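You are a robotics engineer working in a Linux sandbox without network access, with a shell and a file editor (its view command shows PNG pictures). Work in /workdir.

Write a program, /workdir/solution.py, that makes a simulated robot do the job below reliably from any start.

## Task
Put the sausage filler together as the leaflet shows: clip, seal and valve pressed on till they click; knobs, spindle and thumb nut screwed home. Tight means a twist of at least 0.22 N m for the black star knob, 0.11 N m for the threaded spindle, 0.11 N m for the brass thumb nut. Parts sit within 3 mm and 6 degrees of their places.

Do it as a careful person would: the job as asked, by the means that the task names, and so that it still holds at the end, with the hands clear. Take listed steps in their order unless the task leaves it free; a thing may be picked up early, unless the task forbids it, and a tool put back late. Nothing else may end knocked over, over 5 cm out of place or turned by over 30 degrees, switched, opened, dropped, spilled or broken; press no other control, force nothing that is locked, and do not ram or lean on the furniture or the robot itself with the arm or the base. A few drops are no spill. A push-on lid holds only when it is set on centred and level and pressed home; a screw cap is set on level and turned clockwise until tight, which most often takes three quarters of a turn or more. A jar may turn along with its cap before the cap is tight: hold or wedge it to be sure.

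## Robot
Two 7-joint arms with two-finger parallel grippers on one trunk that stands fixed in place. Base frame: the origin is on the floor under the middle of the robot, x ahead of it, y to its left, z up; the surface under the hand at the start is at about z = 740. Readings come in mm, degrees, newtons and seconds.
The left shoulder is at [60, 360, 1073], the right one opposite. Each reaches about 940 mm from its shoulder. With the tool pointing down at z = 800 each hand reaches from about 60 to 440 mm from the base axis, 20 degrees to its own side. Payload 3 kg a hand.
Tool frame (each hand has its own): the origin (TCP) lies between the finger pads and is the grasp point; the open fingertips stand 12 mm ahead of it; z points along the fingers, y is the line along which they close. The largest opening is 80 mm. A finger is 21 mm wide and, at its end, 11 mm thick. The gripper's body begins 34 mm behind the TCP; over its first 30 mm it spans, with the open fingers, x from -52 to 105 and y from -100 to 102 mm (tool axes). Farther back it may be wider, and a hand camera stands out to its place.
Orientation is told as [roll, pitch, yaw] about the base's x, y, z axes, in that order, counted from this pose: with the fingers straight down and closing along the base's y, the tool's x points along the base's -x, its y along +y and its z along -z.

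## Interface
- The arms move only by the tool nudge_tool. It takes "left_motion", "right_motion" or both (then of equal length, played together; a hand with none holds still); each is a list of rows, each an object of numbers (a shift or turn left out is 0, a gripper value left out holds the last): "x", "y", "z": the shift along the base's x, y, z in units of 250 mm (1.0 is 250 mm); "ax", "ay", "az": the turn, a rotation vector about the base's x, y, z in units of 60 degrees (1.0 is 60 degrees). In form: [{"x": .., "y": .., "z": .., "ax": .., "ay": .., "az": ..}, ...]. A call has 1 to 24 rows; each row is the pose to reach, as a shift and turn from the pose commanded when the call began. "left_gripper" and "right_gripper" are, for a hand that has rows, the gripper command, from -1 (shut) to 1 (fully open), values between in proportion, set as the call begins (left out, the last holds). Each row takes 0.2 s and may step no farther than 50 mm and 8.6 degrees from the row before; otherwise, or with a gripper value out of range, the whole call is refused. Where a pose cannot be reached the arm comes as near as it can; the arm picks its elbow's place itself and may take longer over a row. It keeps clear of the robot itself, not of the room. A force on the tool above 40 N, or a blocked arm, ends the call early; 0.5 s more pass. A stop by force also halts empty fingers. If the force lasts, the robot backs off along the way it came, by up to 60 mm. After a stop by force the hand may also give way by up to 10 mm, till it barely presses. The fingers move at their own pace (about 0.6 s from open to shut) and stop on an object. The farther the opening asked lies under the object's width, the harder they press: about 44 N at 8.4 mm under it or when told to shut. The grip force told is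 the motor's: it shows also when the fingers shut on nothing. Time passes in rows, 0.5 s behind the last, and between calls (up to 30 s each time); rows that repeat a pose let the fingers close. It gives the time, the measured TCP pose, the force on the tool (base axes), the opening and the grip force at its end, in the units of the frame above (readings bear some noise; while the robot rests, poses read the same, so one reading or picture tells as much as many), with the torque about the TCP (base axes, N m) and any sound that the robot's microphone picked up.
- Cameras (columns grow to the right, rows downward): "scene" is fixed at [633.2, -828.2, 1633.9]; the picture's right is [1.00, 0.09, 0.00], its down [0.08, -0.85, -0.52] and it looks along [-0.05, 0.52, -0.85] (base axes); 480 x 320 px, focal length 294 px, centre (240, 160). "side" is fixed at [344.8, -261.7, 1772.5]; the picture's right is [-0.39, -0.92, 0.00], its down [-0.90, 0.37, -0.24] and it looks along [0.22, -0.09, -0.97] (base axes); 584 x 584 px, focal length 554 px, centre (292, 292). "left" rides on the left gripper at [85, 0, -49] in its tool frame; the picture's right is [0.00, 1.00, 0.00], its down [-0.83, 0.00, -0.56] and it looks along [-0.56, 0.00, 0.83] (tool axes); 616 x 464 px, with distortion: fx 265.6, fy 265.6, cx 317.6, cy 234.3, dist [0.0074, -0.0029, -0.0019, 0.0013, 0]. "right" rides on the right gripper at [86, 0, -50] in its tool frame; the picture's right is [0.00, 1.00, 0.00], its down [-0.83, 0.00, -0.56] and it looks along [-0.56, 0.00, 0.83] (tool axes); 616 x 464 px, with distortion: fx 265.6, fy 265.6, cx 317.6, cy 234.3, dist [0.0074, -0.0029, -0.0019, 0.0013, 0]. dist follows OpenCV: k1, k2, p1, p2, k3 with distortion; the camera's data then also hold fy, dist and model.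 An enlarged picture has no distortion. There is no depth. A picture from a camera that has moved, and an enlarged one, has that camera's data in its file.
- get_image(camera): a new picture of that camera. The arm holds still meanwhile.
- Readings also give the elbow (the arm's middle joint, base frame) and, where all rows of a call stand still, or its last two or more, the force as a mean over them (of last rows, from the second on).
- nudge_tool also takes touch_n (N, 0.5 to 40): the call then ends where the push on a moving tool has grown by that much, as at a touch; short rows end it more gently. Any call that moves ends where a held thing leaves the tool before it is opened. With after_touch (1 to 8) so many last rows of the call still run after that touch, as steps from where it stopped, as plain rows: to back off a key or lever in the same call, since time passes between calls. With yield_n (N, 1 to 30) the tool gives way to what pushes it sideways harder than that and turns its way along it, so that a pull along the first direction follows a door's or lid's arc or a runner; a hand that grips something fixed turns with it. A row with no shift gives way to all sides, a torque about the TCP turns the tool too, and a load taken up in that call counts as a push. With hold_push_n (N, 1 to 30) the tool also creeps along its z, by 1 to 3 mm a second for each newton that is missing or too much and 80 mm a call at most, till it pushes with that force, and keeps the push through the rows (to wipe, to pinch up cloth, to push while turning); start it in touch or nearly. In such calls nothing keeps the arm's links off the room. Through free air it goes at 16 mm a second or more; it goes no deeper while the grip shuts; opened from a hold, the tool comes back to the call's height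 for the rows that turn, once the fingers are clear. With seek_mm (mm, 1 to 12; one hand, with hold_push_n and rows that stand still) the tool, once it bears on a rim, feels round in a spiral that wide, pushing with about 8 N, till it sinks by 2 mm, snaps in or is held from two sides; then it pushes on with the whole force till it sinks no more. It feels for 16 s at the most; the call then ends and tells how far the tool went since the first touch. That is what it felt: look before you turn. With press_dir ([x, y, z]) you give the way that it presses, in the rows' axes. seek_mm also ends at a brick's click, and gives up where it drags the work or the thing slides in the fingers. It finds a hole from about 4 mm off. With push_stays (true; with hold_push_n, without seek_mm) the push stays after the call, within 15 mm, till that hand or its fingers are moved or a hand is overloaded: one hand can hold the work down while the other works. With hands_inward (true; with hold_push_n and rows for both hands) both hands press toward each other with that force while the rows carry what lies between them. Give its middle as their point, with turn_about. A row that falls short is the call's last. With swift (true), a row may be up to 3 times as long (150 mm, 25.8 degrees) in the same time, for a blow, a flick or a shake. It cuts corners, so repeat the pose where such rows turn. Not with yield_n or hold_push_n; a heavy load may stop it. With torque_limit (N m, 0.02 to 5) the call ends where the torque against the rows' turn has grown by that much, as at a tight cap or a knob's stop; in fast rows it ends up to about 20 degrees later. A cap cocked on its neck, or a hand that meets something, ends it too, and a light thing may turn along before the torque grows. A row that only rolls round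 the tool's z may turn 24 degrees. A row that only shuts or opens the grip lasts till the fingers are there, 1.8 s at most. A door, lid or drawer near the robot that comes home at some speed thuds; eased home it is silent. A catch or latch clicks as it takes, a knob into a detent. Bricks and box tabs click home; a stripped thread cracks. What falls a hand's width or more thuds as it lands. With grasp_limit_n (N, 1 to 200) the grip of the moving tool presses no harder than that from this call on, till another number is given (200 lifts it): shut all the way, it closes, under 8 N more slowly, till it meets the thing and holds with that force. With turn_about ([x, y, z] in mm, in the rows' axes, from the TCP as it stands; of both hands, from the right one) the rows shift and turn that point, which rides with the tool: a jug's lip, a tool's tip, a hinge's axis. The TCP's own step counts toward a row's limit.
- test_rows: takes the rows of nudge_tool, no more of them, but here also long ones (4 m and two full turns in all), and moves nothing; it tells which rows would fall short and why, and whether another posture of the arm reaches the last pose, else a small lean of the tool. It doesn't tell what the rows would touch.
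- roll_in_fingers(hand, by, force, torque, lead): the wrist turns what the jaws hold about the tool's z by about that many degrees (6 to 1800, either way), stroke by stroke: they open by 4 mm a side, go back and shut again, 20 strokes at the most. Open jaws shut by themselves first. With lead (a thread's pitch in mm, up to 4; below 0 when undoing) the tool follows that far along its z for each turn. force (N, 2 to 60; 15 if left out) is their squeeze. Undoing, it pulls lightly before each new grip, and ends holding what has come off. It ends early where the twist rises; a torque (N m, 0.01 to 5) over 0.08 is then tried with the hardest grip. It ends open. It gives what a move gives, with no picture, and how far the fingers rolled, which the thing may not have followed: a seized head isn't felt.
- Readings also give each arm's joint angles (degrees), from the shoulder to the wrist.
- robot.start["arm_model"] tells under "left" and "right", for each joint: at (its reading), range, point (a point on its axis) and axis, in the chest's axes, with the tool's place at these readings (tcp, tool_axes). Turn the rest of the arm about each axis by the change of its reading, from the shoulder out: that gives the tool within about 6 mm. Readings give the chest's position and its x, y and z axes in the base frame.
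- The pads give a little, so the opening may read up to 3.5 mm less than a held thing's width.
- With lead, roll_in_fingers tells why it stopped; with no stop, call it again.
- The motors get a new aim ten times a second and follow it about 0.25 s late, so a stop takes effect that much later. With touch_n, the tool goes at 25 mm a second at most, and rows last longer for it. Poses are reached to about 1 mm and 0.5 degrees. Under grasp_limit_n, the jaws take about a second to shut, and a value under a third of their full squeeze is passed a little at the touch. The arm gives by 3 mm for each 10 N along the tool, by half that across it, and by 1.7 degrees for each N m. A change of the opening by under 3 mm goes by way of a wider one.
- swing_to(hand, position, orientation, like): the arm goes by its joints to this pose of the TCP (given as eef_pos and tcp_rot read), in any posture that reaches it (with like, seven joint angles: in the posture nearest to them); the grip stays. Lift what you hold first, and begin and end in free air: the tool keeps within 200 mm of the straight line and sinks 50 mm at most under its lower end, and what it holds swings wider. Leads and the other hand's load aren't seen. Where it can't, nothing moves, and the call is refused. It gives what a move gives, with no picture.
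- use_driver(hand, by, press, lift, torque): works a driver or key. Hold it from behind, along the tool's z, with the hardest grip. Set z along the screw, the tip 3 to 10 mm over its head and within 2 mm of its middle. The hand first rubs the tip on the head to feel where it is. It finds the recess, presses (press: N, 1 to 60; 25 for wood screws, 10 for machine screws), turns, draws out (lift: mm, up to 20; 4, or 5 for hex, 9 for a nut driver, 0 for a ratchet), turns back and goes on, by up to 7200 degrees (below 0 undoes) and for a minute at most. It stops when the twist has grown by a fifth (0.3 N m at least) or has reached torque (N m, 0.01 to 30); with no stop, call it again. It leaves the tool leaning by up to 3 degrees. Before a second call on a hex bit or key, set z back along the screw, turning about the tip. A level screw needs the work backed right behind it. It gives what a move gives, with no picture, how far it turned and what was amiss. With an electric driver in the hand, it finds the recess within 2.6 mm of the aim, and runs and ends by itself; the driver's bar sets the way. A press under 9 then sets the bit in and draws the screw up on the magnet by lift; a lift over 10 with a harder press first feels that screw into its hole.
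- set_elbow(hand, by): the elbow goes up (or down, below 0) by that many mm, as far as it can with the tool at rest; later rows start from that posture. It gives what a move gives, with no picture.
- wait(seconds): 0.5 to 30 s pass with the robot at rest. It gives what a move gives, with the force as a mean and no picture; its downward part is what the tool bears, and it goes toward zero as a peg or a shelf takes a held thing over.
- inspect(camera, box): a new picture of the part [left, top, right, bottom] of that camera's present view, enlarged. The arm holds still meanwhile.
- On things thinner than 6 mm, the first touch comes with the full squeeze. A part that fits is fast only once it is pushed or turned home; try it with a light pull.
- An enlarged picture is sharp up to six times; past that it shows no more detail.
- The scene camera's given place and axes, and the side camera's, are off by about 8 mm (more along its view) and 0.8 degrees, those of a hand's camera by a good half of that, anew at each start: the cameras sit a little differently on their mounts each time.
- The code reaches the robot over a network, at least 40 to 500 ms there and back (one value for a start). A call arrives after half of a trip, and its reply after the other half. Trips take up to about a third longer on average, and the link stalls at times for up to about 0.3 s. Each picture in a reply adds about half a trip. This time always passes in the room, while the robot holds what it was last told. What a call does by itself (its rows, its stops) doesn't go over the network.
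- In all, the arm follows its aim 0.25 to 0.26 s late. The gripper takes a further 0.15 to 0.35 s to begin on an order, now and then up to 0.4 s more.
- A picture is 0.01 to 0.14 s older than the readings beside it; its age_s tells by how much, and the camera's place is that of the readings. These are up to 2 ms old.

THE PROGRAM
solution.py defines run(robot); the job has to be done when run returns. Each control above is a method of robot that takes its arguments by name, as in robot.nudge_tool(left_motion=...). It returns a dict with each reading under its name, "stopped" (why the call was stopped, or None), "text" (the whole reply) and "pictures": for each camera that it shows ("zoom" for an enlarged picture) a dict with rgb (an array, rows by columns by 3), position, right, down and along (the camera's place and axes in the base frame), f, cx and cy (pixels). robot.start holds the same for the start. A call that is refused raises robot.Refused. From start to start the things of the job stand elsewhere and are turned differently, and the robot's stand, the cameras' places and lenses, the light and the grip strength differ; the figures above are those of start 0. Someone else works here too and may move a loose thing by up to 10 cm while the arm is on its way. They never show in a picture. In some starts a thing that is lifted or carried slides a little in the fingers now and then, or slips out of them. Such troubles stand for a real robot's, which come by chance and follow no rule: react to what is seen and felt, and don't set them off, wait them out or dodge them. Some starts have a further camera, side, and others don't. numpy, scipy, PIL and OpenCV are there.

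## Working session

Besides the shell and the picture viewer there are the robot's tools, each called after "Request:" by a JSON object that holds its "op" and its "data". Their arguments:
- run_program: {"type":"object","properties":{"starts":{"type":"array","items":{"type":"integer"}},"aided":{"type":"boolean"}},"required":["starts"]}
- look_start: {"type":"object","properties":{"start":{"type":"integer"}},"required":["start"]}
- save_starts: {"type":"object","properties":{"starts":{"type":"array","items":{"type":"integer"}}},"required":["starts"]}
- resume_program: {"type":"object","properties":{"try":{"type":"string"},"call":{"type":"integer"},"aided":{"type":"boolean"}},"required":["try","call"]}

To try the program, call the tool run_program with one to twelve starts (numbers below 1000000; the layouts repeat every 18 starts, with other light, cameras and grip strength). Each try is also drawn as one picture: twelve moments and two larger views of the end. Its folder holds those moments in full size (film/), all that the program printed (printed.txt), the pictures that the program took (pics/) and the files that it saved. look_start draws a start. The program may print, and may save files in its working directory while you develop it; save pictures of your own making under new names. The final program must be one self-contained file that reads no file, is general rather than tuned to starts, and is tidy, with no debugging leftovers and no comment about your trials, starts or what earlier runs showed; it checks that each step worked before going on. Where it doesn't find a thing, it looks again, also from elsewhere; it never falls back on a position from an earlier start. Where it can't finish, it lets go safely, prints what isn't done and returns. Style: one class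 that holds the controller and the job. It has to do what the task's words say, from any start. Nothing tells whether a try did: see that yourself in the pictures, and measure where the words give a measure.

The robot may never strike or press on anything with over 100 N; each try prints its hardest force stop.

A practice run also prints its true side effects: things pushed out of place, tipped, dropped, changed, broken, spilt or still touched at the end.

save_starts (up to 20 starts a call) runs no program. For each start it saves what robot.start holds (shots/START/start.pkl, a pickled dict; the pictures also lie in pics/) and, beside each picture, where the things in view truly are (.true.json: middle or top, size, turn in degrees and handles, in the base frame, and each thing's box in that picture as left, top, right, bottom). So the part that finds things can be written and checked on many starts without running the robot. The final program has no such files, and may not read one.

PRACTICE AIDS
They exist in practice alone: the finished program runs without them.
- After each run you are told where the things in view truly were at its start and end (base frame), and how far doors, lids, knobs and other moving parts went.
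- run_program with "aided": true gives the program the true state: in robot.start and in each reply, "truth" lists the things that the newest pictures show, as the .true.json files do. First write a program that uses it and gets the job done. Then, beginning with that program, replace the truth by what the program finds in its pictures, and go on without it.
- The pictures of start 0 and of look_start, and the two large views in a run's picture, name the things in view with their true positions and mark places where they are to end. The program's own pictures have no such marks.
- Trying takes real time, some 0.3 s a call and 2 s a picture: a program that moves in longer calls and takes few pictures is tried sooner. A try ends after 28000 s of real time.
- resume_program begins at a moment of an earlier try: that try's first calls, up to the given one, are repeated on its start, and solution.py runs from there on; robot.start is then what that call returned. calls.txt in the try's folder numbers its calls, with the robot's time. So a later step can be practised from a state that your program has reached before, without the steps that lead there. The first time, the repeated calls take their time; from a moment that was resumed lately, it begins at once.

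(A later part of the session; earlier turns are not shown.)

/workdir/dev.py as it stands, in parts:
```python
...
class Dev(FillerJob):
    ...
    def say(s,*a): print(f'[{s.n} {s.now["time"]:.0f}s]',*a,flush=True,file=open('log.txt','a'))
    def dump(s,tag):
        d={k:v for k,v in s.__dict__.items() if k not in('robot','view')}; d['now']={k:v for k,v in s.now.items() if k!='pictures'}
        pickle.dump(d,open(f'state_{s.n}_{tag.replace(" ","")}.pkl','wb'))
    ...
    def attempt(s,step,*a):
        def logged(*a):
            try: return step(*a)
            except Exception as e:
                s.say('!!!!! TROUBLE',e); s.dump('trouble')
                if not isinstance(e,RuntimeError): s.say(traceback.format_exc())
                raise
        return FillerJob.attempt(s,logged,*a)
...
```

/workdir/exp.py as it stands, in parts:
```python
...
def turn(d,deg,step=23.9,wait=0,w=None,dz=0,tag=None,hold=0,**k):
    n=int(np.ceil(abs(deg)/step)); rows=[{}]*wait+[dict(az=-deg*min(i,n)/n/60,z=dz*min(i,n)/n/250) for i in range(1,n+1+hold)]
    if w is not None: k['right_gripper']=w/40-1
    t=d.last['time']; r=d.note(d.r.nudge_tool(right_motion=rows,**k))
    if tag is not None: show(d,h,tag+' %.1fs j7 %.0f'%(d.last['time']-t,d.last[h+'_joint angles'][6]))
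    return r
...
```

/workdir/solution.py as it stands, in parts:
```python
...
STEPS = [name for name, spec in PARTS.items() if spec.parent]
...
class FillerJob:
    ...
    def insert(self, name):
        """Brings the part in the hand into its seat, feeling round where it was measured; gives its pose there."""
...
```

Request:
{"op": "run_program", "data": {"starts": [1034,1035,1036,1037,1038,1039,1040,1041,1042,1043,1044,1045]}}

```text
start 1034: the program ran to its end; ended at 2119 s after 955 calls; force stops 1, the hardest at 40 N; side effects: none; picture: runs/048_start1034/film.png
truly, at the start (base frame, mm): green filler base middle [532.0, -328.0, 819.0], turned 176.0 degrees; filled steel barrel middle [671.0, -116.0, 790.0], turned 179.0 degrees; white nozzle middle [355.0, -308.0, 754.0], turned 100.0 degrees; white piston middle [590.0, 4.0, 760.0], turned 123.0 degrees; green bridge bar middle [474.0, -644.0, 747.0], turned -179.0 degrees; crank middle [627.0, -505.0, 762.0], turned 94.0 degrees; red nozzle clip middle [477.0, -469.0, 764.0], turned 92.0 degrees; orange seal ring middle [518.0, -166.0, 744.0], turned 2.0 degrees; blue air valve middle [616.0, -593.0, 781.0], turned -98.0 degrees; black star knob middle [555.0, -778.0, 753.0], turned -93.0 degrees; black star knob middle [419.0, -493.0, 753.0], turned -11.0 degrees; threaded spindle middle [667.0, -600.0, 803.0], turned -98.0 degrees; brass thumb nut middle [428.0, -593.0, 751.0], turned 46.0 degrees; black crown knob middle [498.0, 115.0, 753.0], turned -90.0 degrees; spindle block middle [645.0, -597.0, 757.0], turned -98.0 degrees; three-armed crown middle [403.0, 85.0, 749.0], turned -90.0 degrees
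truly, at the end (base frame, mm): green filler base middle [530.0, -352.0, 819.0], turned -169.0 degrees; filled steel barrel middle [528.0, -334.0, 810.0], turned -169.0 degrees; white nozzle middle [512.0, -254.0, 781.0], turned -4.0 degrees; white piston middle [531.0, -348.0, 850.0], turned 131.0 degrees; green bridge bar middle [529.0, -347.0, 881.0], turned 11.0 degrees; crank middle [498.0, -354.0, 988.0], turned -169.0 degrees; red nozzle clip middle [517.0, -282.0, 792.0], turned -168.0 degrees; orange seal ring middle [531.0, -348.0, 841.0], turned -28.0 degrees; blue air valve middle [516.0, -330.0, 852.0], turned 86.0 degrees; black star knob middle [455.0, -361.0, 901.0], turned 41.0 degrees; black star knob middle [603.0, -333.0, 901.0], turned 45.0 degrees; threaded spindle middle [529.0, -347.0, 929.0], turned 101.0 degrees; brass thumb nut middle [529.0, -347.0, 989.0], turned -154.0 degrees
Trying again, since the hand met something.
Trying again, since the piston slipped out of the fingers.
Trying again, since the bridge slipped out of the fingers.
Trying again, since not in sight where it was: nut.
The filler is put together.

start 1035: the program ran to its end; ended at 1945 s after 777 calls; force stops 0; side effects: none; picture: runs/048_start1035/film.png
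truly, at the start (base frame, mm): green filler base middle [762.0, -161.0, 819.0], turned -92.0 degrees; filled steel barrel middle [830.0, 97.0, 790.0], turned 14.0 degrees; white nozzle middle [510.0, -240.0, 754.0], turned 98.0 degrees; white piston middle [597.0, 164.0, 760.0], turned -94.0 degrees; green bridge bar middle [719.0, -347.0, 747.0], turned 172.0 degrees; crank middle [581.0, -431.0, 762.0], turned 159.0 degrees; red nozzle clip middle [702.0, -3.0, 764.0], turned 50.0 degrees; orange seal ring middle [614.0, -211.0, 744.0], turned 103.0 degrees; blue air valve middle [720.0, -461.0, 781.0], turned -91.0 degrees; black star knob middle [500.0, -340.0, 753.0], turned 178.0 degrees; black star knob middle [670.0, -530.0, 753.0], turned 74.0 degrees; threaded spindle middle [772.0, -462.0, 803.0], turned -91.0 degrees; brass thumb nut middle [581.0, -515.0, 751.0], turned -112.0 degrees; spindle block middle [750.0, -461.0, 757.0], turned -91.0 degrees; three-armed crown middle [553.0, 285.0, 749.0], turned -90.0 degrees
truly, at the end (base frame, mm): green filler base middle [761.0, -162.0, 819.0], turned -93.0 degrees; filled steel barrel middle [744.0, -161.0, 810.0], turned -92.0 degrees; white nozzle middle [662.0, -157.0, 781.0], turned 74.0 degrees; white piston middle [757.0, -162.0, 850.0], turned -152.0 degrees; green bridge bar middle [756.0, -162.0, 881.0], turned 87.0 degrees; crank middle [755.0, -194.0, 988.0], turned -92.0 degrees; red nozzle clip middle [691.0, -159.0, 792.0], turned 88.0 degrees; orange seal ring middle [757.0, -162.0, 841.0], turned 103.0 degrees; blue air valve middle [737.0, -173.0, 852.0], turned 162.0 degrees; black star knob middle [752.0, -236.0, 901.0], turned -5.0 degrees; black star knob middle [760.0, -87.0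, 901.0], turned -174.0 degrees; threaded spindle middle [756.0, -162.0, 929.0], turned -2.0 degrees; brass thumb nut middle [756.0, -162.0, 989.0], turned -62.0 degrees; blue dripping dish middle [140.0, -673.0, 754.0], turned -180.0 degrees; rotisserie middle [-10.0, -838.0, 807.0], turned -180.0 degrees
Trying again, since the barrel is not where it was.
Trying again, since the piston is not where it was.
The filler is put together.

start 1036: the program ran to its end; ended at 1629 s after 792 calls; force stops 0; side effects: none; picture: runs/048_start1036/film.png
truly, at the start (base frame, mm): green filler base middle [581.0, -138.0, 819.0], turned -3.0 degrees; filled steel barrel middle [619.0, -3.0, 790.0], turned 70.0 degrees; white nozzle middle [342.0, -226.0, 754.0], turned 81.0 degrees; white piston middle [479.0, 136.0, 760.0], turned 173.0 degrees; green bridge bar middle [609.0, -537.0, 747.0], turned 161.0 degrees; crank middle [411.0, -399.0, 762.0], turned 35.0 degrees; red nozzle clip middle [533.0, -252.0, 764.0], turned 31.0 degrees; orange seal ring middle [339.0, 9.0, 744.0], turned 157.0 degrees; blue air valve middle [615.0, -390.0, 781.0], turned -120.0 degrees; black star knob middle [347.0, -586.0, 753.0], turned 131.0 degrees; black star knob middle [411.0, -189.0, 753.0], turned -24.0 degrees; threaded spindle middle [660.0, -416.0, 803.0], turned -120.0 degrees; brass thumb nut middle [453.0, -242.0, 751.0], turned -8.0 degrees; spindle block middle [641.0, -405.0, 757.0], turned -120.0 degrees; sausage filler leaflet middle [826.0, -175.0, 873.0], turned -92.0 degrees; black crown knob middle [448.0, 265.0, 753.0], turned -90.0 degrees
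truly, at the end (base frame, mm): green filler base middle [581.0, -138.0, 819.0], turned -3.0 degrees; filled steel barrel middle [581.0, -157.0, 810.0], turned -4.0 degrees; white nozzle middle [576.0, -238.0, 781.0], turned 162.0 degrees; white piston middle [582.0, -143.0, 850.0], turned -65.0 degrees; green bridge bar middle [582.0, -144.0, 881.0], turned 177.0 degrees; crank middle [614.0, -145.0, 988.0], turned -2.0 degrees; red nozzle clip middle [578.0, -210.0, 792.0], turned -4.0 degrees; orange seal ring middle [582.0, -143.0, 841.0], turned 155.0 degrees; blue air valve middle [592.0, -164.0, 852.0], turned -111.0 degrees; black star knob middle [506.0, -140.0, 901.0], turned -149.0 degrees; black star knob middle [656.0, -147.0, 901.0], turned 92.0 degrees; threaded spindle middle [582.0, -144.0, 929.0], turned 88.0 degrees; brass thumb nut middle [582.0, -144.0, 989.0], turned 128.0 degrees; steel skewer middle [328.0, 445.0, 823.0], turned -90.0 degrees; steel skewer middle [328.0, 400.0, 823.0], turned -90.0 degrees
Trying again, since the crank slipped out of the fingers.
Trying again, since the crank is not where it was.
The filler is put together.

start 1037: the program ran to its end; ended at 1563 s after 788 calls; force stops 0; side effects: none; picture: runs/048_start1037/film.png
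truly, at the start (base frame, mm): green filler base middle [606.0, -230.0, 819.0], turned -2.0 degrees; filled steel barrel middle [651.0, 127.0, 790.0], turned 110.0 degrees; white nozzle middle [334.0, -132.0, 754.0], turned 89.0 degrees; white piston middle [559.0, -25.0, 760.0], turned -84.0 degrees; green bridge bar middle [640.0, -609.0, 747.0], turned 86.0 degrees; crank middle [426.0, -280.0, 762.0], turned 7.0 degrees; red nozzle clip middle [403.0, -216.0, 764.0], turned -139.0 degrees; orange seal ring middle [521.0, 98.0, 744.0], turned -81.0 degrees; blue air valve middle [685.0, -438.0, 781.0], turned -96.0 degrees; black star knob middle [641.0, -361.0, 753.0], turned -7.0 degrees; black star knob middle [427.0, -49.0, 753.0], turned -2.0 degrees; threaded spindle middle [737.0, -443.0, 803.0], turned -96.0 degrees; brass thumb nut middle [487.0, -123.0, 751.0], turned 67.0 degrees; spindle block middle [715.0, -441.0, 757.0], turned -96.0 degrees; three-armed crown middle [403.0, 285.0, 749.0], turned -90.0 degrees; black crown knob middle [498.0, 315.0, 753.0], turned -90.0 degrees
truly, at the end (base frame, mm): green filler base middle [606.0, -230.0, 819.0], turned -2.0 degrees; filled steel barrel middle [606.0, -248.0, 810.0], turned -2.0 degrees; white nozzle middle [603.0, -330.0, 781.0], turned 17.0 degrees; white piston middle [607.0, -235.0, 850.0], turned -60.0 degrees; green bridge bar middle [605.0, -235.0, 881.0], turned -2.0 degrees; crank middle [637.0, -236.0, 988.0], turned -2.0 degrees; red nozzle clip middle [604.0, -301.0, 792.0], turned -2.0 degrees; orange seal ring middle [607.0, -235.0, 841.0], turned -80.0 degrees; blue air valve middle [618.0, -255.0, 852.0], turned -105.0 degrees; black star knob middle [681.0, -238.0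, 901.0], turned 88.0 degrees; black star knob middle [531.0, -234.0, 901.0], turned 154.0 degrees; threaded spindle middle [605.0, -235.0, 929.0], turned 89.0 degrees; brass thumb nut middle [605.0, -235.0, 989.0], turned -92.0 degrees
Trying again, since the clip slipped out of the fingers.
The filler is put together.

start 1038: the program ran to its end; ended at 1826 s after 748 calls; force stops 0; side effects: none; picture: runs/048_start1038/film.png
truly, at the start (base frame, mm): green filler base middle [595.0, -169.0, 819.0], turned -98.0 degrees; filled steel barrel middle [490.0, 100.0, 790.0], turned -31.0 degrees; white nozzle middle [350.0, -89.0, 754.0], turned 85.0 degrees; white piston middle [334.0, 91.0, 760.0], turned -109.0 degrees; green bridge bar middle [399.0, -251.0, 747.0], turned -80.0 degrees; crank middle [408.0, -530.0, 762.0], turned -130.0 degrees; red nozzle clip middle [294.0, -275.0, 764.0], turned -32.0 degrees; orange seal ring middle [458.0, -86.0, 744.0], turned 165.0 degrees; blue air valve middle [457.0, -403.0, 781.0], turned -102.0 degrees; black star knob middle [276.0, -38.0, 753.0], turned -174.0 degrees; black star knob middle [626.0, -401.0, 753.0], turned -43.0 degrees; threaded spindle middle [508.0, -414.0, 803.0], turned -102.0 degrees; brass thumb nut middle [473.0, -200.0, 751.0], turned 58.0 degrees; spindle block middle [486.0, -409.0, 757.0], turned -102.0 degrees; sausage filler leaflet middle [801.0, -222.0, 873.0], turned -86.0 degrees; black crown knob middle [448.0, 315.0, 753.0], turned -90.0 degrees
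truly, at the end (base frame, mm): green filler base middle [595.0, -169.0, 819.0], turned -98.0 degrees; filled steel barrel middle [578.0, -166.0, 810.0], turned -98.0 degrees; white nozzle middle [497.0, -154.0, 781.0], turned -69.0 degrees; white piston middle [591.0, -168.0, 850.0], turned -159.0 degrees; green bridge bar middle [589.0, -168.0, 881.0], turned -98.0 degrees; crank middle [585.0, -199.0, 988.0], turned -99.0 degrees; red nozzle clip middle [525.0, -158.0, 792.0], turned 81.0 degrees; orange seal ring middle [591.0, -168.0, 841.0], turned 170.0 degrees; blue air valve middle [570.0, -176.0, 852.0], turned 159.0 degrees; black star knob middle [600.0, -94.0, 901.0], turned -63.0 degrees; black star knob middle [579.0, -243.0, 901.0], turned 53.0 degrees; threaded spindle middle [589.0, -168.0, 929.0], turned -9.0 degrees; brass thumb nut middle [589.0, -168.0, 989.0], turned 124.0 degrees; steel skewer middle [328.0, 450.0, 823.0], turned -90.0 degrees; steel skewer middle [328.0, 405.0, 823.0], turned -90.0 degrees
Trying again, since the clip is not where it was.
The filler is put together.

start 1039: the program ran to its end; ended at 1757 s after 859 calls; force stops 0; side effects: none; picture: runs/048_start1039/film.png
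truly, at the start (base frame, mm): green filler base middle [727.0, -133.0, 819.0], turned -114.0 degrees; filled steel barrel middle [706.0, 52.0, 790.0], turned -85.0 degrees; white nozzle middle [526.0, -112.0, 754.0], turned 87.0 degrees; white piston middle [475.0, 131.0, 760.0], turned -66.0 degrees; green bridge bar middle [643.0, -538.0, 747.0], turned -4.0 degrees; crank middle [508.0, -444.0, 762.0], turned -130.0 degrees; red nozzle clip middle [503.0, -337.0, 764.0], turned -42.0 degrees; orange seal ring middle [539.0, 11.0, 744.0], turned -60.0 degrees; blue air valve middle [708.0, -434.0, 781.0], turned -76.0 degrees; black star knob middle [792.0, -327.0, 753.0], turned 38.0 degrees; black star knob middle [647.0, -296.0, 753.0], turned -26.0 degrees; threaded spindle middle [758.0, -421.0, 803.0], turned -76.0 degrees; brass thumb nut middle [582.0, -169.0, 751.0], turned -3.0 degrees; black crown knob middle [598.0, 315.0, 753.0], turned -90.0 degrees; three-armed crown middle [503.0, 285.0, 749.0], turned -90.0 degrees; spindle block middle [737.0, -427.0, 757.0], turned -76.0 degrees
truly, at the end (base frame, mm): green filler base middle [727.0, -133.0, 819.0], turned -113.0 degrees; filled steel barrel middle [711.0, -126.0, 810.0], turned -112.0 degrees; white nozzle middle [634.0, -96.0, 781.0], turned 47.0 degrees; white piston middle [723.0, -131.0, 850.0], turned -174.0 degrees; green bridge bar middle [723.0, -131.0, 881.0], turned 67.0 degrees; crank middle [726.0, -162.0, 988.0], turned -84.0 degrees; red nozzle clip middle [661.0, -106.0, 792.0], turned 69.0 degrees; orange seal ring middle [723.0, -131.0, 841.0], turned 7.0 degrees; blue air valve middle [700.0, -133.0, 852.0], turned 141.0 degrees; black star knob middle [692.0,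 -199.0, 901.0], turned 160.0 degrees; black star knob middle [752.0, -62.0, 901.0], turned 44.0 degrees; threaded spindle middle [723.0, -131.0, 929.0], turned 6.0 degrees; brass thumb nut middle [723.0, -131.0, 989.0], turned -8.0 degrees; blue dripping dish middle [90.0, -673.0, 754.0], turned -180.0 degrees; rotisserie middle [-60.0, -838.0, 807.0], turned -180.0 degrees; steel skewer middle [478.0, 495.0, 823.0], turned -90.0 degrees
Trying again, since not in sight where it was: nut.
Trying again, since the spindle slipped out of the fingers.
The filler is put together.

start 1040: the program ran to its end; ended at 1697 s after 741 calls; force stops 0; side effects: none; picture: runs/048_start1040/film.png
truly, at the start (base frame, mm): green filler base middle [712.0, -148.0, 819.0], turned 92.0 degrees; filled steel barrel middle [719.0, 72.0, 790.0], turned 150.0 degrees; white nozzle middle [573.0, -148.0, 754.0], turned 63.0 degrees; white piston middle [527.0, 146.0, 760.0], turned -177.0 degrees; green bridge bar middle [693.0, -321.0, 747.0], turned 159.0 degrees; crank middle [592.0, -15.0, 762.0], turned 62.0 degrees; red nozzle clip middle [610.0, -423.0, 764.0], turned 64.0 degrees; orange seal ring middle [484.0, 5.0, 744.0], turned 111.0 degrees; blue air valve middle [689.0, -422.0, 781.0], turned -92.0 degrees; black star knob middle [518.0, -559.0, 753.0], turned 29.0 degrees; black star knob middle [514.0, -355.0, 753.0], turned -39.0 degrees; threaded spindle middle [741.0, -424.0, 803.0], turned -92.0 degrees; brass thumb nut middle [725.0, -524.0, 751.0], turned -131.0 degrees; spindle block middle [719.0, -423.0, 757.0], turned -92.0 degrees; three-armed crown middle [503.0, 285.0, 749.0], turned -90.0 degrees; black crown knob middle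 [598.0, 315.0, 753.0], turned -90.0 degrees
truly, at the end (base frame, mm): green filler base middle [642.0, -121.0, 819.0], turned 42.0 degrees; filled steel barrel middle [654.0, -134.0, 810.0], turned 42.0 degrees; white nozzle middle [709.0, -195.0, 781.0], turned 154.0 degrees; white piston middle [645.0, -125.0, 850.0], turned -19.0 degrees; green bridge bar middle [646.0, -125.0, 881.0], turned -138.0 degrees; crank middle [669.0, -103.0, 988.0], turned 42.0 degrees; red nozzle clip middle [689.0, -173.0, 792.0], turned -138.0 degrees; orange seal ring middle [645.0, -125.0, 841.0], turned 138.0 degrees; blue air valve middle [666.0, -132.0, 852.0], turned -77.0 degrees; black star knob middle [590.0, -176.0, 901.0], turned 80.0 degrees; black star knob middle [701.0, -75.0, 901.0], turned 76.0 degrees; threaded spindle middle [646.0, -125.0, 929.0], turned 42.0 degrees; brass thumb nut middle [646.0, -125.0, 989.0], turned -64.0 degrees; blue dripping dish middle [90.0, -673.0, 754.0], turned -180.0 degrees; rotisserie middle [-60.0, -838.0, 807.0], turned -180.0 degrees
The filler is put together.

start 1041: the program ran to its end; ended at 1500 s after 740 calls; force stops 0; side effects: none; picture: runs/048_start1041/film.png
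truly, at the start (base frame, mm): green filler base middle [679.0, -178.0, 819.0], turned 2.0 degrees; filled steel barrel middle [729.0, 60.0, 790.0], turned -146.0 degrees; white nozzle middle [438.0, -213.0, 754.0], turned 95.0 degrees; white piston middle [520.0, 95.0, 760.0], turned -87.0 degrees; green bridge bar middle [617.0, -488.0, 747.0], turned 97.0 degrees; crank middle [497.0, -244.0, 762.0], turned 86.0 degrees; red nozzle clip middle [437.0, 60.0, 764.0], turned -19.0 degrees; orange seal ring middle [499.0, -76.0, 744.0], turned -67.0 degrees; blue air valve middle [691.0, -460.0, 781.0], turned -80.0 degrees; black star knob middle [473.0, -532.0, 753.0], turned 140.0 degrees; black star knob middle [756.0, -316.0, 753.0], turned -53.0 degrees; threaded spindle middle [742.0, -451.0, 803.0], turned -80.0 degrees; brass thumb nut middle [630.0, -359.0, 751.0], turned 52.0 degrees; spindle block middle [720.0, -455.0, 757.0], turned -80.0 degrees; three-armed crown middle [503.0, 285.0, 749.0], turned -90.0 degrees; black crown knob middle [598.0, 315.0, 753.0], turned -90.0 degrees
truly, at the end (base frame, mm): green filler base middle [679.0, -177.0, 819.0], turned 2.0 degrees; filled steel barrel middle [680.0, -195.0, 810.0], turned 3.0 degrees; white nozzle middle [685.0, -277.0, 781.0], turned 29.0 degrees; white piston middle [679.0, -182.0, 850.0], turned -57.0 degrees; green bridge bar middle [680.0, -182.0, 881.0], turned -178.0 degrees; crank middle [711.0, -180.0, 988.0], turned 4.0 degrees; red nozzle clip middle [683.0, -248.0, 792.0], turned 3.0 degrees; orange seal ring middle [679.0, -182.0, 841.0], turned -49.0 degrees; blue air valve middle [692.0, -201.0, 852.0], turned -102.0 degrees; black star knob middle [605.0, -186.0, 901.0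], turned -143.0 degrees; black star knob middle [754.0, -180.0, 901.0], turned -81.0 degrees; threaded spindle middle [680.0, -182.0, 929.0], turned -176.0 degrees; brass thumb nut middle [680.0, -182.0, 989.0], turned 151.0 degrees; blue dripping dish middle [90.0, -673.0, 754.0], turned -180.0 degrees; rotisserie middle [-60.0, -838.0, 807.0], turned -180.0 degrees; steel skewer middle [478.0, 495.0, 823.0], turned -90.0 degrees
Trying again, since the barrel is not where it was.
The filler is put together.

start 1042: the program ran to its end; ended at 1714 s after 832 calls; force stops 0; side effects: none; picture: runs/048_start1042/film.png
truly, at the start (base frame, mm): green filler base middle [822.0, -309.0, 819.0], turned 21.0 degrees; filled steel barrel middle [837.0, -62.0, 790.0], turned 104.0 degrees; white nozzle middle [584.0, -215.0, 754.0], turned 99.0 degrees; white piston middle [683.0, 147.0, 760.0], turned 90.0 degrees; green bridge bar middle [666.0, -410.0, 747.0], turned -90.0 degrees; crank middle [548.0, -542.0, 762.0], turned -80.0 degrees; red nozzle clip middle [775.0, -179.0, 764.0], turned 24.0 degrees; orange seal ring middle [644.0, 27.0, 744.0], turned 145.0 degrees; blue air valve middle [843.0, -476.0, 781.0], turned -61.0 degrees; black star knob middle [599.0, -385.0, 753.0], turned -147.0 degrees; black star knob middle [573.0, -456.0, 753.0], turned 19.0 degrees; threaded spindle middle [888.0, -450.0, 803.0], turned -61.0 degrees; brass thumb nut middle [667.0, -117.0, 751.0], turned -154.0 degrees; black crown knob middle [698.0, 315.0, 753.0], turned -90.0 degrees; three-armed crown middle [603.0, 285.0, 749.0], turned -90.0 degrees; steel skewer middle [578.0, 405.0, 823.0], turned -90.0 degrees
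truly, at the end (base frame, mm): green filler base middle [725.0, -230.0, 819.0], turned 38.0 degrees; filled steel barrel middle [736.0, -244.0, 810.0], turned 37.0 degrees; white nozzle middle [785.0, -310.0, 781.0], turned 53.0 degrees; white piston middle [728.0, -234.0, 850.0], turned -23.0 degrees; green bridge bar middle [728.0, -234.0, 881.0], turned -142.0 degrees; crank middle [754.0, -216.0, 988.0], turned 35.0 degrees; red nozzle clip middle [768.0, -287.0, 792.0], turned -143.0 degrees; orange seal ring middle [728.0, -234.0, 841.0], turned 151.0 degrees; blue air valve middle [749.0, -243.0, 852.0], turned -97.0 degrees; black star knob middle [787.0, -188.0, 901.0], turned -112.0 degrees; black star knob middle [669.0, -281.0, 901.0], turned 74.0 degrees; threaded spindle middle [728.0, -234.0, 929.0], turned 125.0 degrees; brass thumb nut middle [728.0, -234.0, 989.0], turned -5.0 degrees; blue dripping dish middle [190.0, -673.0, 754.0], turned -180.0 degrees; rotisserie middle [40.0, -838.0, 807.0], turned -180.0 degrees
Trying again, since the base is not where it was.
Trying again, since the clip slipped out of the fingers.
The filler is put together.

start 1043: the program ran to its end; ended at 1656 s after 768 calls; force stops 0; side effects: none; picture: runs/048_start1043/film.png
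truly, at the start (base frame, mm): green filler base middle [732.0, -251.0, 819.0], turned -115.0 degrees; filled steel barrel middle [716.0, 66.0, 790.0], turned -65.0 degrees; white nozzle middle [457.0, -73.0, 754.0], turned 103.0 degrees; white piston middle [578.0, 132.0, 760.0], turned 122.0 degrees; green bridge bar middle [594.0, -288.0, 747.0], turned -91.0 degrees; crank middle [479.0, -241.0, 762.0], turned -153.0 degrees; red nozzle clip middle [443.0, -359.0, 764.0], turned -163.0 degrees; orange seal ring middle [574.0, -35.0, 744.0], turned 127.0 degrees; blue air valve middle [594.0, -467.0, 781.0], turned -86.0 degrees; black star knob middle [645.0, -611.0, 753.0], turned 29.0 degrees; black star knob middle [519.0, -442.0, 753.0], turned -112.0 degrees; threaded spindle middle [645.0, -463.0, 803.0], turned -86.0 degrees; brass thumb nut middle [678.0, -93.0, 751.0], turned 53.0 degrees; spindle block middle [624.0, -465.0, 757.0], turned -86.0 degrees; black crown knob middle [598.0, 315.0, 753.0], turned -90.0 degrees; three-armed crown middle [503.0, 285.0, 749.0], turned -90.0 degrees
truly, at the end (base frame, mm): green filler base middle [732.0, -250.0, 819.0], turned -115.0 degrees; filled steel barrel middle [716.0, -243.0, 810.0], turned -113.0 degrees; white nozzle middle [641.0, -210.0, 781.0], turned -107.0 degrees; white piston middle [728.0, -248.0, 850.0], turned -175.0 degrees; green bridge bar middle [727.0, -247.0, 881.0], turned -115.0 degrees; crank middle [714.0, -276.0, 988.0], turned -115.0 degrees; red nozzle clip middle [667.0, -222.0, 792.0], turned 66.0 degrees; orange seal ring middle [728.0, -248.0, 841.0], turned -153.0 degrees; blue air valve middle [705.0, -250.0, 852.0], turned 139.0 degrees; black star knob middle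 [758.0, -179.0, 901.0], turned 36.0 degrees; black star knob middle [695.0, -316.0, 901.0], turned 37.0 degrees; threaded spindle middle [727.0, -247.0, 929.0], turned 155.0 degrees; brass thumb nut middle [727.0, -247.0, 989.0], turned -94.0 degrees; blue dripping dish middle [90.0, -673.0, 754.0], turned -180.0 degrees; rotisserie middle [-60.0, -838.0, 807.0], turned -180.0 degrees
Trying again, since the bridge slipped out of the fingers.
The filler is put together.

start 1044: the program ran to its end; ended at 1478 s after 737 calls; force stops 0; side effects: none; picture: runs/048_start1044/film.png
truly, at the start (base frame, mm): green filler base middle [733.0, -249.0, 819.0], turned 123.0 degrees; filled steel barrel middle [674.0, 2.0, 790.0], turned 55.0 degrees; white nozzle middle [459.0, -122.0, 754.0], turned 86.0 degrees; white piston middle [543.0, -32.0, 760.0], turned 107.0 degrees; green bridge bar middle [566.0, -485.0, 747.0], turned -94.0 degrees; crank middle [565.0, -129.0, 762.0], turned 148.0 degrees; red nozzle clip middle [651.0, -690.0, 764.0], turned 53.0 degrees; orange seal ring middle [527.0, -238.0, 744.0], turned -3.0 degrees; blue air valve middle [699.0, -477.0, 781.0], turned -73.0 degrees; black star knob middle [479.0, -369.0, 753.0], turned 171.0 degrees; black star knob middle [476.0, -437.0, 753.0], turned 156.0 degrees; threaded spindle middle [749.0, -461.0, 803.0], turned -73.0 degrees; brass thumb nut middle [636.0, -548.0, 751.0], turned -14.0 degrees; black crown knob middle [598.0, 215.0, 753.0], turned -90.0 degrees; three-armed crown middle [503.0, 185.0, 749.0], turned -90.0 degrees; steel skewer middle [478.0, 305.0, 823.0], turned -90.0 degrees
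truly, at the end (base frame, mm): green filler base middle [661.0, -266.0, 819.0], turned 73.0 degrees; filled steel barrel middle [678.0, -271.0, 810.0], turned 73.0 degrees; white nozzle middle [757.0, -294.0, 781.0], turned 87.0 degrees; white piston middle [666.0, -267.0, 850.0], turned 12.0 degrees; green bridge bar middle [665.0, -266.0, 881.0], turned -107.0 degrees; crank middle [635.0, -258.0, 988.0], turned 163.0 degrees; red nozzle clip middle [729.0, -286.0, 792.0], turned 73.0 degrees; orange seal ring middle [666.0, -267.0, 841.0], turned 86.0 degrees; blue air valve middle [688.0, -262.0, 852.0], turned -64.0 degrees; black star knob middle [645.0, -339.0, 901.0], turned -74.0 degrees; black star knob middle [687.0, -195.0, 901.0], turned -139.0 degrees; threaded spindle middle [665.0, -266.0, 929.0], turned -17.0 degrees; brass thumb nut middle [665.0, -266.0, 989.0], turned 83.0 degrees; blue dripping dish middle [90.0, -773.0, 754.0], turned -180.0 degrees
Trying again, since not in sight where it was: block.
The filler is put together.

start 1045: the program ran to its end; ended at 1626 s after 835 calls; force stops 0; side effects: none; picture: runs/048_start1045/film.png
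truly, at the start (base frame, mm): green filler base middle [653.0, -188.0, 819.0], turned -90.0 degrees; filled steel barrel middle [652.0, -5.0, 790.0], turned 91.0 degrees; white nozzle middle [438.0, -302.0, 754.0], turned 113.0 degrees; white piston middle [464.0, -33.0, 760.0], turned -129.0 degrees; green bridge bar middle [702.0, -555.0, 747.0], turned 34.0 degrees; crank middle [511.0, -166.0, 762.0], turned -69.0 degrees; red nozzle clip middle [533.0, -286.0, 764.0], turned -115.0 degrees; orange seal ring middle [668.0, 155.0, 744.0], turned 148.0 degrees; blue air valve middle [559.0, -390.0, 781.0], turned -67.0 degrees; black star knob middle [431.0, -401.0, 753.0], turned 155.0 degrees; black star knob middle [768.0, -433.0, 753.0], turned -156.0 degrees; threaded spindle middle [607.0, -370.0, 803.0], turned -67.0 degrees; brass thumb nut middle [567.0, -524.0, 751.0], turned -103.0 degrees; spindle block middle [587.0, -378.0, 757.0], turned -67.0 degrees; sausage filler leaflet middle [872.0, -146.0, 873.0], turned -86.0 degrees; black crown knob middle [548.0, 265.0, 753.0], turned -90.0 degrees
truly, at the end (base frame, mm): green filler base middle [653.0, -188.0, 819.0], turned -91.0 degrees; filled steel barrel middle [636.0, -188.0, 810.0], turned -91.0 degrees; white nozzle middle [554.0, -186.0, 781.0], turned 81.0 degrees; white piston middle [650.0, -188.0, 850.0], turned -152.0 degrees; green bridge bar middle [648.0, -187.0, 881.0], turned 89.0 degrees; crank middle [648.0, -219.0, 988.0], turned -91.0 degrees; red nozzle clip middle [583.0, -187.0, 792.0], turned -92.0 degrees; orange seal ring middle [650.0, -188.0, 841.0], turned -156.0 degrees; blue air valve middle [630.0, -198.0, 852.0], turned 162.0 degrees; black star knob middle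 [646.0, -263.0, 901.0], turned 179.0 degrees; black star knob middle [649.0, -113.0, 901.0], turned -55.0 degrees; threaded spindle middle [648.0, -187.0, 929.0], turned -1.0 degrees; brass thumb nut middle [648.0, -187.0, 989.0], turned -123.0 degrees; carrot round middle [445.0, 675.0, 761.0], turned -53.0 degrees; squash round middle [445.0, 600.0, 761.0], turned -90.0 degrees; blue dripping dish middle [40.0, -723.0, 754.0], turned -180.0 degrees
Trying again, since the barrel slipped out of the fingers.
Trying again, since the knob 1 is not where it was.
The filler is put together.
```

```bash
cd /workdir && cat > chk.py <<'E'
import numpy as np
# true end middles copied from the reply: base, barrel, nozzle, piston, bridge, crank, clip, seal, valve, knob, knob, spindle, nut  (x,y,z,turn)
R={1034:"530,-352,819,-169 528,-334,810,-169 512,-254,781,-4 531,-348,850,131 529,-347,881,11 498,-354,988,-169 517,-282,792,-168 531,-348,841,-28 516,-330,852,86 455,-361,901,41 603,-333,901,45 529,-347,929,101 529,-347,989,-154",
1035:"761,-162,819,-93 744,-161,810,-92 662,-157,781,74 757,-162,850,-152 756,-162,881,87 755,-194,988,-92 691,-159,792,88 757,-162,841,103 737,-173,852,162 752,-236,901,-5 760,-87,901,-174 756,-162,929,-2 756,-162,989,-62",
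1036:"581,-138,819,-3 581,-157,810,-4 576,-238,781,162 582,-143,850,-65 582,-144,881,177 614,-145,988,-2 578,-210,792,-4 582,-143,841,155 592,-164,852,-111 506,-140,901,-149 656,-147,901,92 582,-144,929,88 582,-144,989,128",
1037:"606,-230,819,-2 606,-248,810,-2 603,-330,781,17 607,-235,850,-60 605,-235,881,-2 637,-236,988,-2 604,-301,792,-2 607,-235,841,-80 618,-255,852,-105 681,-238,901,88 531,-234,901,154 605,-235,929,89 605,-235,989,-92",
1038:"595,-169,819,-98 578,-166,810,-98 497,-154,781,-69 591,-168,850,-159 589,-168,881,-98 585,-199,988,-99 525,-158,792,81 591,-168,841,170 570,-176,852,159 600,-94,901,-63 579,-243,901,53 589,-168,929,-9 589,-168,989,124",
1039:"727,-133,819,-113 711,-126,810,-112 634,-96,781,47 723,-131,850,-174 723,-131,881,67 726,-162,988,-84 661,-106,792,69 723,-131,841,7 700,-133,852,141 692,-199,901,160 752,-62,901,44 723,-131,929,6 723,-131,989,-8",
1040:"642,-121,819,42 654,-134,810,42 709,-195,781,154 645,-125,850,-19 646,-125,881,-138 669,-103,988,42 689,-173,792,-138 645,-125,841,138 666,-132,852,-77 590,-176,901,80 701,-75,901,76 646,-125,929,42 646,-125,989,-64",
1041:"679,-177,819,2 680,-195,810,3 685,-277,781,29 679,-182,850,-57 680,-182,881,-178 711,-180,988,4 683,-248,792,3 679,-182,841,-49 692,-201,852,-102 605,-186,901,-143 754,-180,901,-81 680,-182,929,-176 680,-182,989,151",
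1042:"725,-230,819,38 736,-244,810,37 785,-310,781,53 728,-234,850,-23 728,-234,881,-142 754,-216,988,35 768,-287,792,-143 728,-234,841,151 749,-243,852,-97 787,-188,901,-112 669,-281,901,74 728,-234,929,125 728,-234,989,-5",
1043:"732,-250,819,-115 716,-243,810,-113 641,-210,781,-107 728,-248,850,-175 727,-247,881,-115 714,-276,988,-115 667,-222,792,66 728,-248,841,-153 705,-250,852,139 758,-179,901,36 695,-316,901,37 727,-247,929,155 727,-247,989,-94",
1044:"661,-266,819,73 678,-271,810,73 757,-294,781,87 666,-267,850,12 665,-266,881,-107 635,-258,988,163 729,-286,792,73 666,-267,841,86 688,-262,852,-64 645,-339,901,-74 687,-195,901,-139 665,-266,929,-17 665,-266,989,83",
1045:"653,-188,819,-91 636,-188,810,-91 554,-186,781,81 650,-188,850,-152 648,-187,881,89 648,-219,988,-91 583,-187,792,-92 650,-188,841,-156 630,-198,852,162 646,-263,901,179 649,-113,901,-55 648,-187,929,-1 648,-187,989,-123"}
names="barrel nozzle piston bridge crank clip seal valve knobA knobB spindle nut".split()
rel=[];turn=[]
for k,s in R.items():
    a=np.array([[float(v) for v in p.split(',')] for p in s.split()]); t=np.radians(a[0,3])
    d=(a[1:,:2]-a[0,:2])@np.array([[np.cos(t),-np.sin(t)],[np.sin(t),np.cos(t)]])
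    if d[8,0]>d[9,0]: d[[8,9]]=d[[9,8]]
    d[4]=(np.linalg.norm(d[4]-d[10]),0)
    rel.append(np.c_[d,a[1:,2]]); w=lambda x,m:(x+m/2)%m-m/2
    turn.append([w(a[1,3]-a[0,3],360),w(a[3,3]-a[1,3]+60,360),w(a[4,3]-a[0,3],180),w(a[5,3]-a[11,3],90),w(a[6,3]-a[1,3],180)])
rel=np.array(rel); m=np.median(rel,0)
for i,n in enumerate(names): print(n.ljust(8),np.round(m[i],1),'worst off',round(np.linalg.norm(rel[:,i]-m[i],axis=1).max(),1))
print('worst turn barrel,piston,bridge,crank,clip',abs(np.array(turn)).max(0))
E
python chk.py; grep -n "" runs/048_start1034/calls.txt | grep -iE "stop|limit" | head -5; ls runs/048_start1034 runs/048_start1034/film
```

```text
barrel   [ 2.00e-01 -1.77e+01  8.10e+02] worst off 1.7
nozzle   [ 3.00e-01 -9.99e+01  7.81e+02] worst off 2.3
piston   [-1.0e-01 -4.7e+00  8.5e+02] worst off 1.9
bridge   [ -0.  -5. 881.] worst off 1.7
crank    [ 31.8   0.  988. ] worst off 0.7
clip     [ 6.00e-01 -7.10e+01  7.92e+02] worst off 1.8
seal     [-1.00e-01 -4.70e+00  8.41e+02] worst off 1.9
valve    [ 11.2 -24.5 852. ] worst off 1.8
knobA    [-74.9  -5.8 901. ] worst off 1.1
knobB    [ 75.2  -5.4 901. ] worst off 1.4
spindle  [ -0.  -5. 929.] worst off 1.7
nut      [ -0.  -5. 989.] worst off 1.7
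worst turn barrel,piston,bridge,crank,clip [2. 2. 0. 1. 1.]
runs/048_start1034:
calls.txt
film
film.png
pics
printed.txt
solution.py

runs/048_start1034/film:
00_0s.png
01_58s.png
02_154s.png
03_217s.png
04_310s.png
05_490s.png
06_692s.png
07_1100s.png
08_1286s.png
09_1501s.png
10_1855s.png
11_2119s.png
```

View /workdir/runs/048_start1034/film.png

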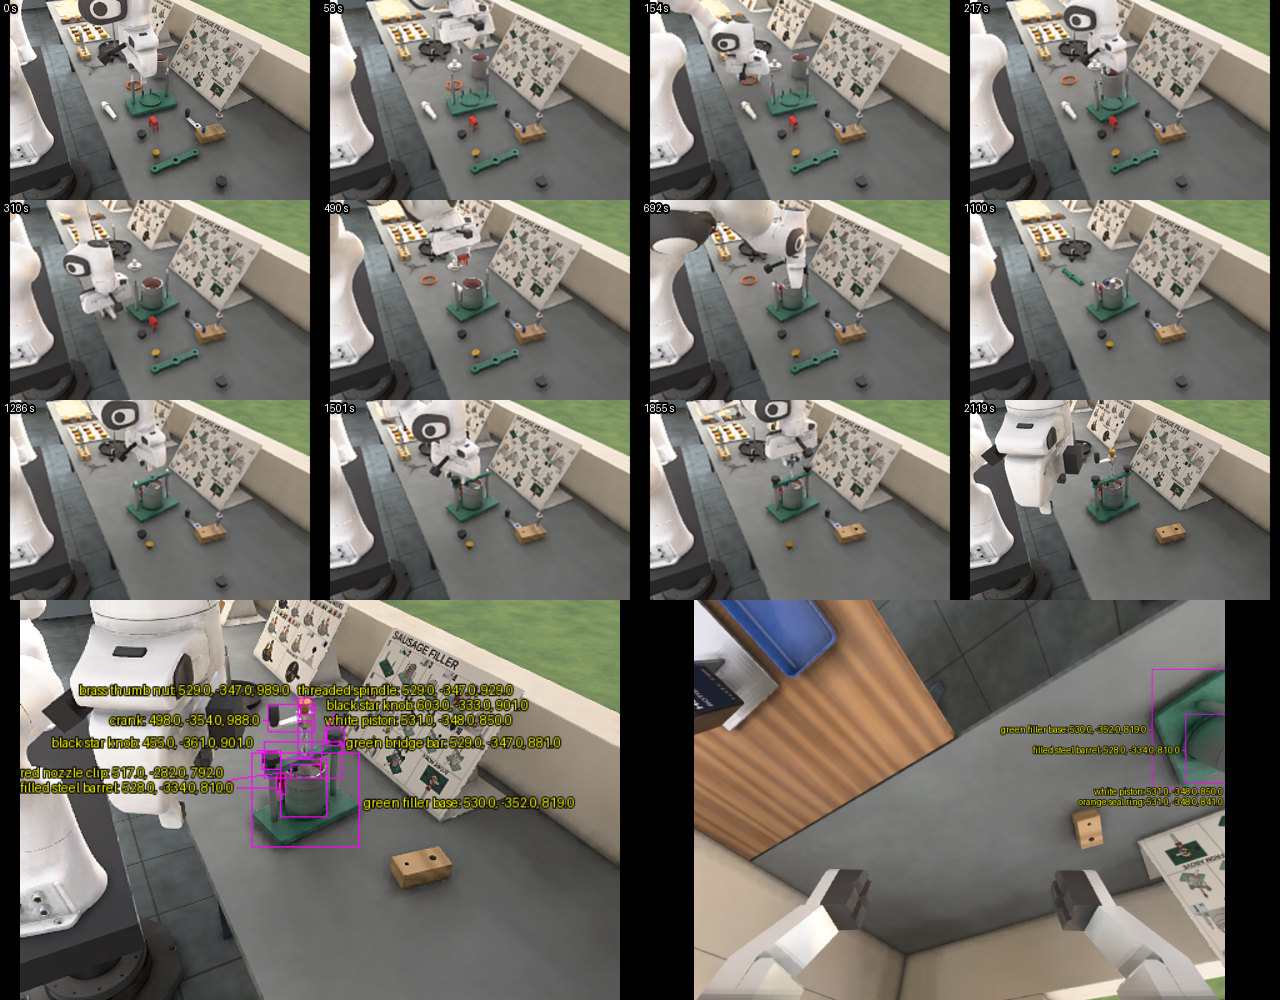

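View /workdir/runs/048_start1044/film.png

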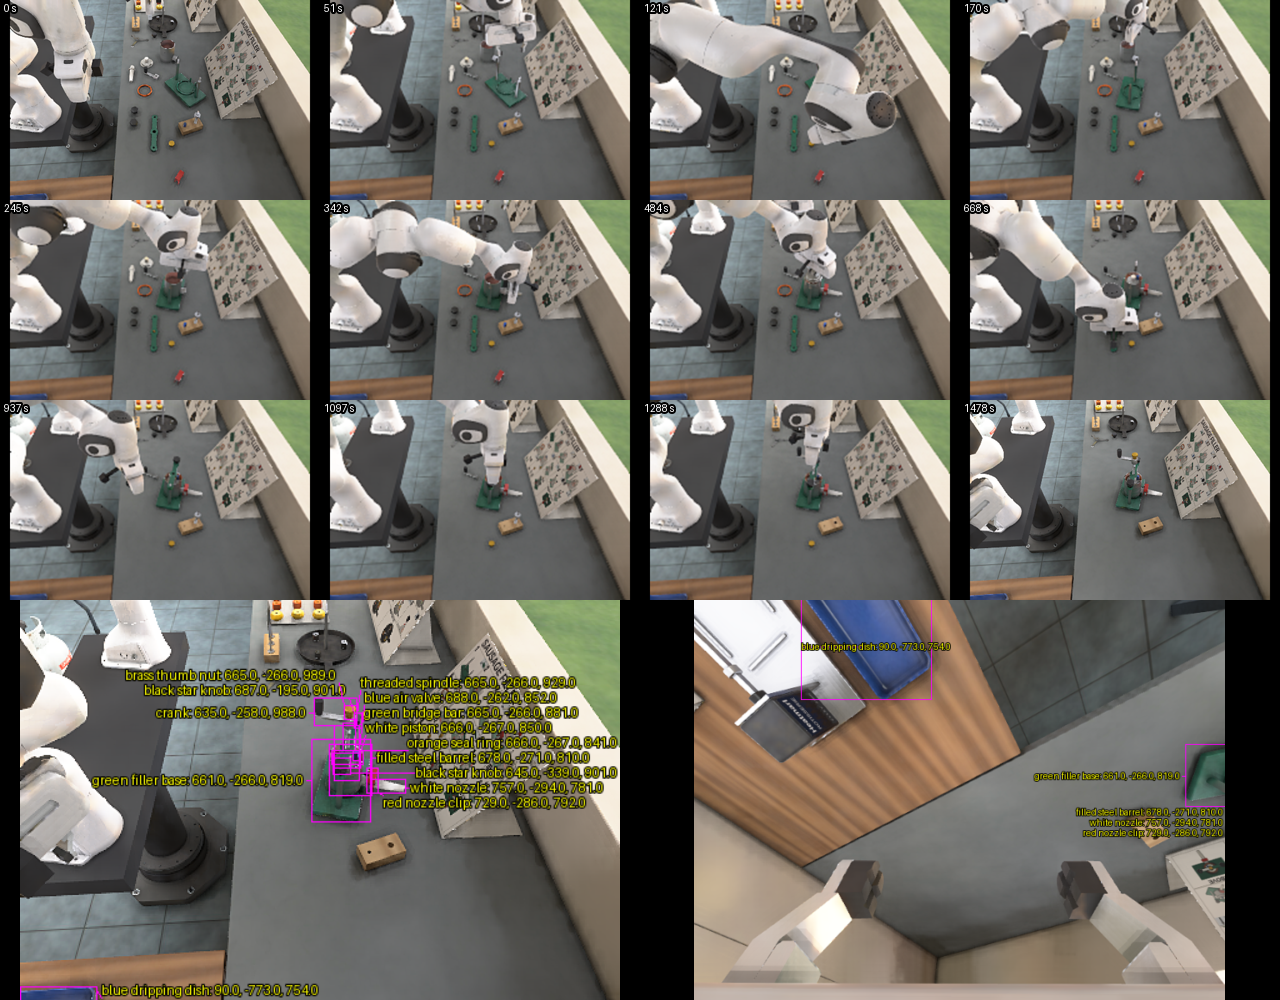

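```bash
cd /workdir && cp solution.py final_v7.py && cat > sol_part.py <<'E'
import os
os.environ['OMP_NUM_THREADS']=os.environ['OPENBLAS_NUM_THREADS']='1'
import sys; sys.path.insert(0,'/workdir')
from dev import *
def run(robot):
    j=Dev(robot)
    try:
        j.arm=j.arms['left']; j.attempt(j.use,'right'); j.attempt(j.survey)
        for name in STEPS[:4]: j.attempt(j.mount,name); j.done.append(name)
    except Exception: traceback.print_exc(file=sys.stdout); j.dump('fail')
    j.say('real',time.time()-j.t0,'cpu',time.process_time())
E
cp sol_part.py solution.py
```

```text
(no output)
```

Request:
{"op": "run_program", "data": {"starts": [1034], "aided": true}}

```text
start 1034: the program ran to its end; ended at 568 s after 296 calls; force stops 0; side effects: none; picture: runs/049_start1034/film.png
truly, at the start (base frame, mm): green filler base middle [532.0, -328.0, 819.0], turned 176.0 degrees; filled steel barrel middle [671.0, -116.0, 790.0], turned 179.0 degrees; white nozzle middle [355.0, -308.0, 754.0], turned 100.0 degrees; white piston middle [590.0, 4.0, 760.0], turned 123.0 degrees; green bridge bar middle [474.0, -644.0, 747.0], turned -179.0 degrees; crank middle [627.0, -505.0, 762.0], turned 94.0 degrees; red nozzle clip middle [477.0, -469.0, 764.0], turned 92.0 degrees; orange seal ring middle [518.0, -166.0, 744.0], turned 2.0 degrees; blue air valve middle [616.0, -593.0, 781.0], turned -98.0 degrees; black star knob middle [555.0, -778.0, 753.0], turned -93.0 degrees; black star knob middle [419.0, -493.0, 753.0], turned -11.0 degrees; threaded spindle middle [667.0, -600.0, 803.0], turned -98.0 degrees; brass thumb nut middle [428.0, -593.0, 751.0], turned 46.0 degrees; black crown knob middle [498.0, 115.0, 753.0], turned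 -90.0 degrees; spindle block middle [645.0, -597.0, 757.0], turned -98.0 degrees; three-armed crown middle [403.0, 85.0, 749.0], turned -90.0 degrees
truly, at the end (base frame, mm): green filler base middle [529.0, -352.0, 819.0], turned -169.0 degrees; filled steel barrel middle [526.0, -335.0, 810.0], turned -168.0 degrees; white nozzle middle [510.0, -255.0, 781.0], turned -84.0 degrees; white piston middle [528.0, -348.0, 850.0], turned 131.0 degrees; green bridge bar middle [474.0, -644.0, 747.0], turned -179.0 degrees; crank middle [627.0, -505.0, 762.0], turned 94.0 degrees; red nozzle clip middle [515.0, -283.0, 792.0], turned -169.0 degrees; orange seal ring middle [401.0, -74.0, 744.0], turned 2.0 degrees; blue air valve middle [616.0, -593.0, 781.0], turned -98.0 degrees; black star knob middle [555.0, -778.0, 753.0], turned -93.0 degrees; black star knob middle [419.0, -493.0, 753.0], turned -11.0 degrees; threaded spindle middle [667.0, -600.0, 803.0], turned -98.0 degrees; brass thumb nut middle [428.0, -593.0, 751.0], turned 46.0 degrees; spindle block middle [645.0, -597.0, 757.0], turned -98.0 degrees; sausage filler leaflet middle [858.0, -281.0, 873.0], turned -88.0 degrees; carrot round middle [395.0, 524.0, 761.0], turned -53.0 degrees
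```

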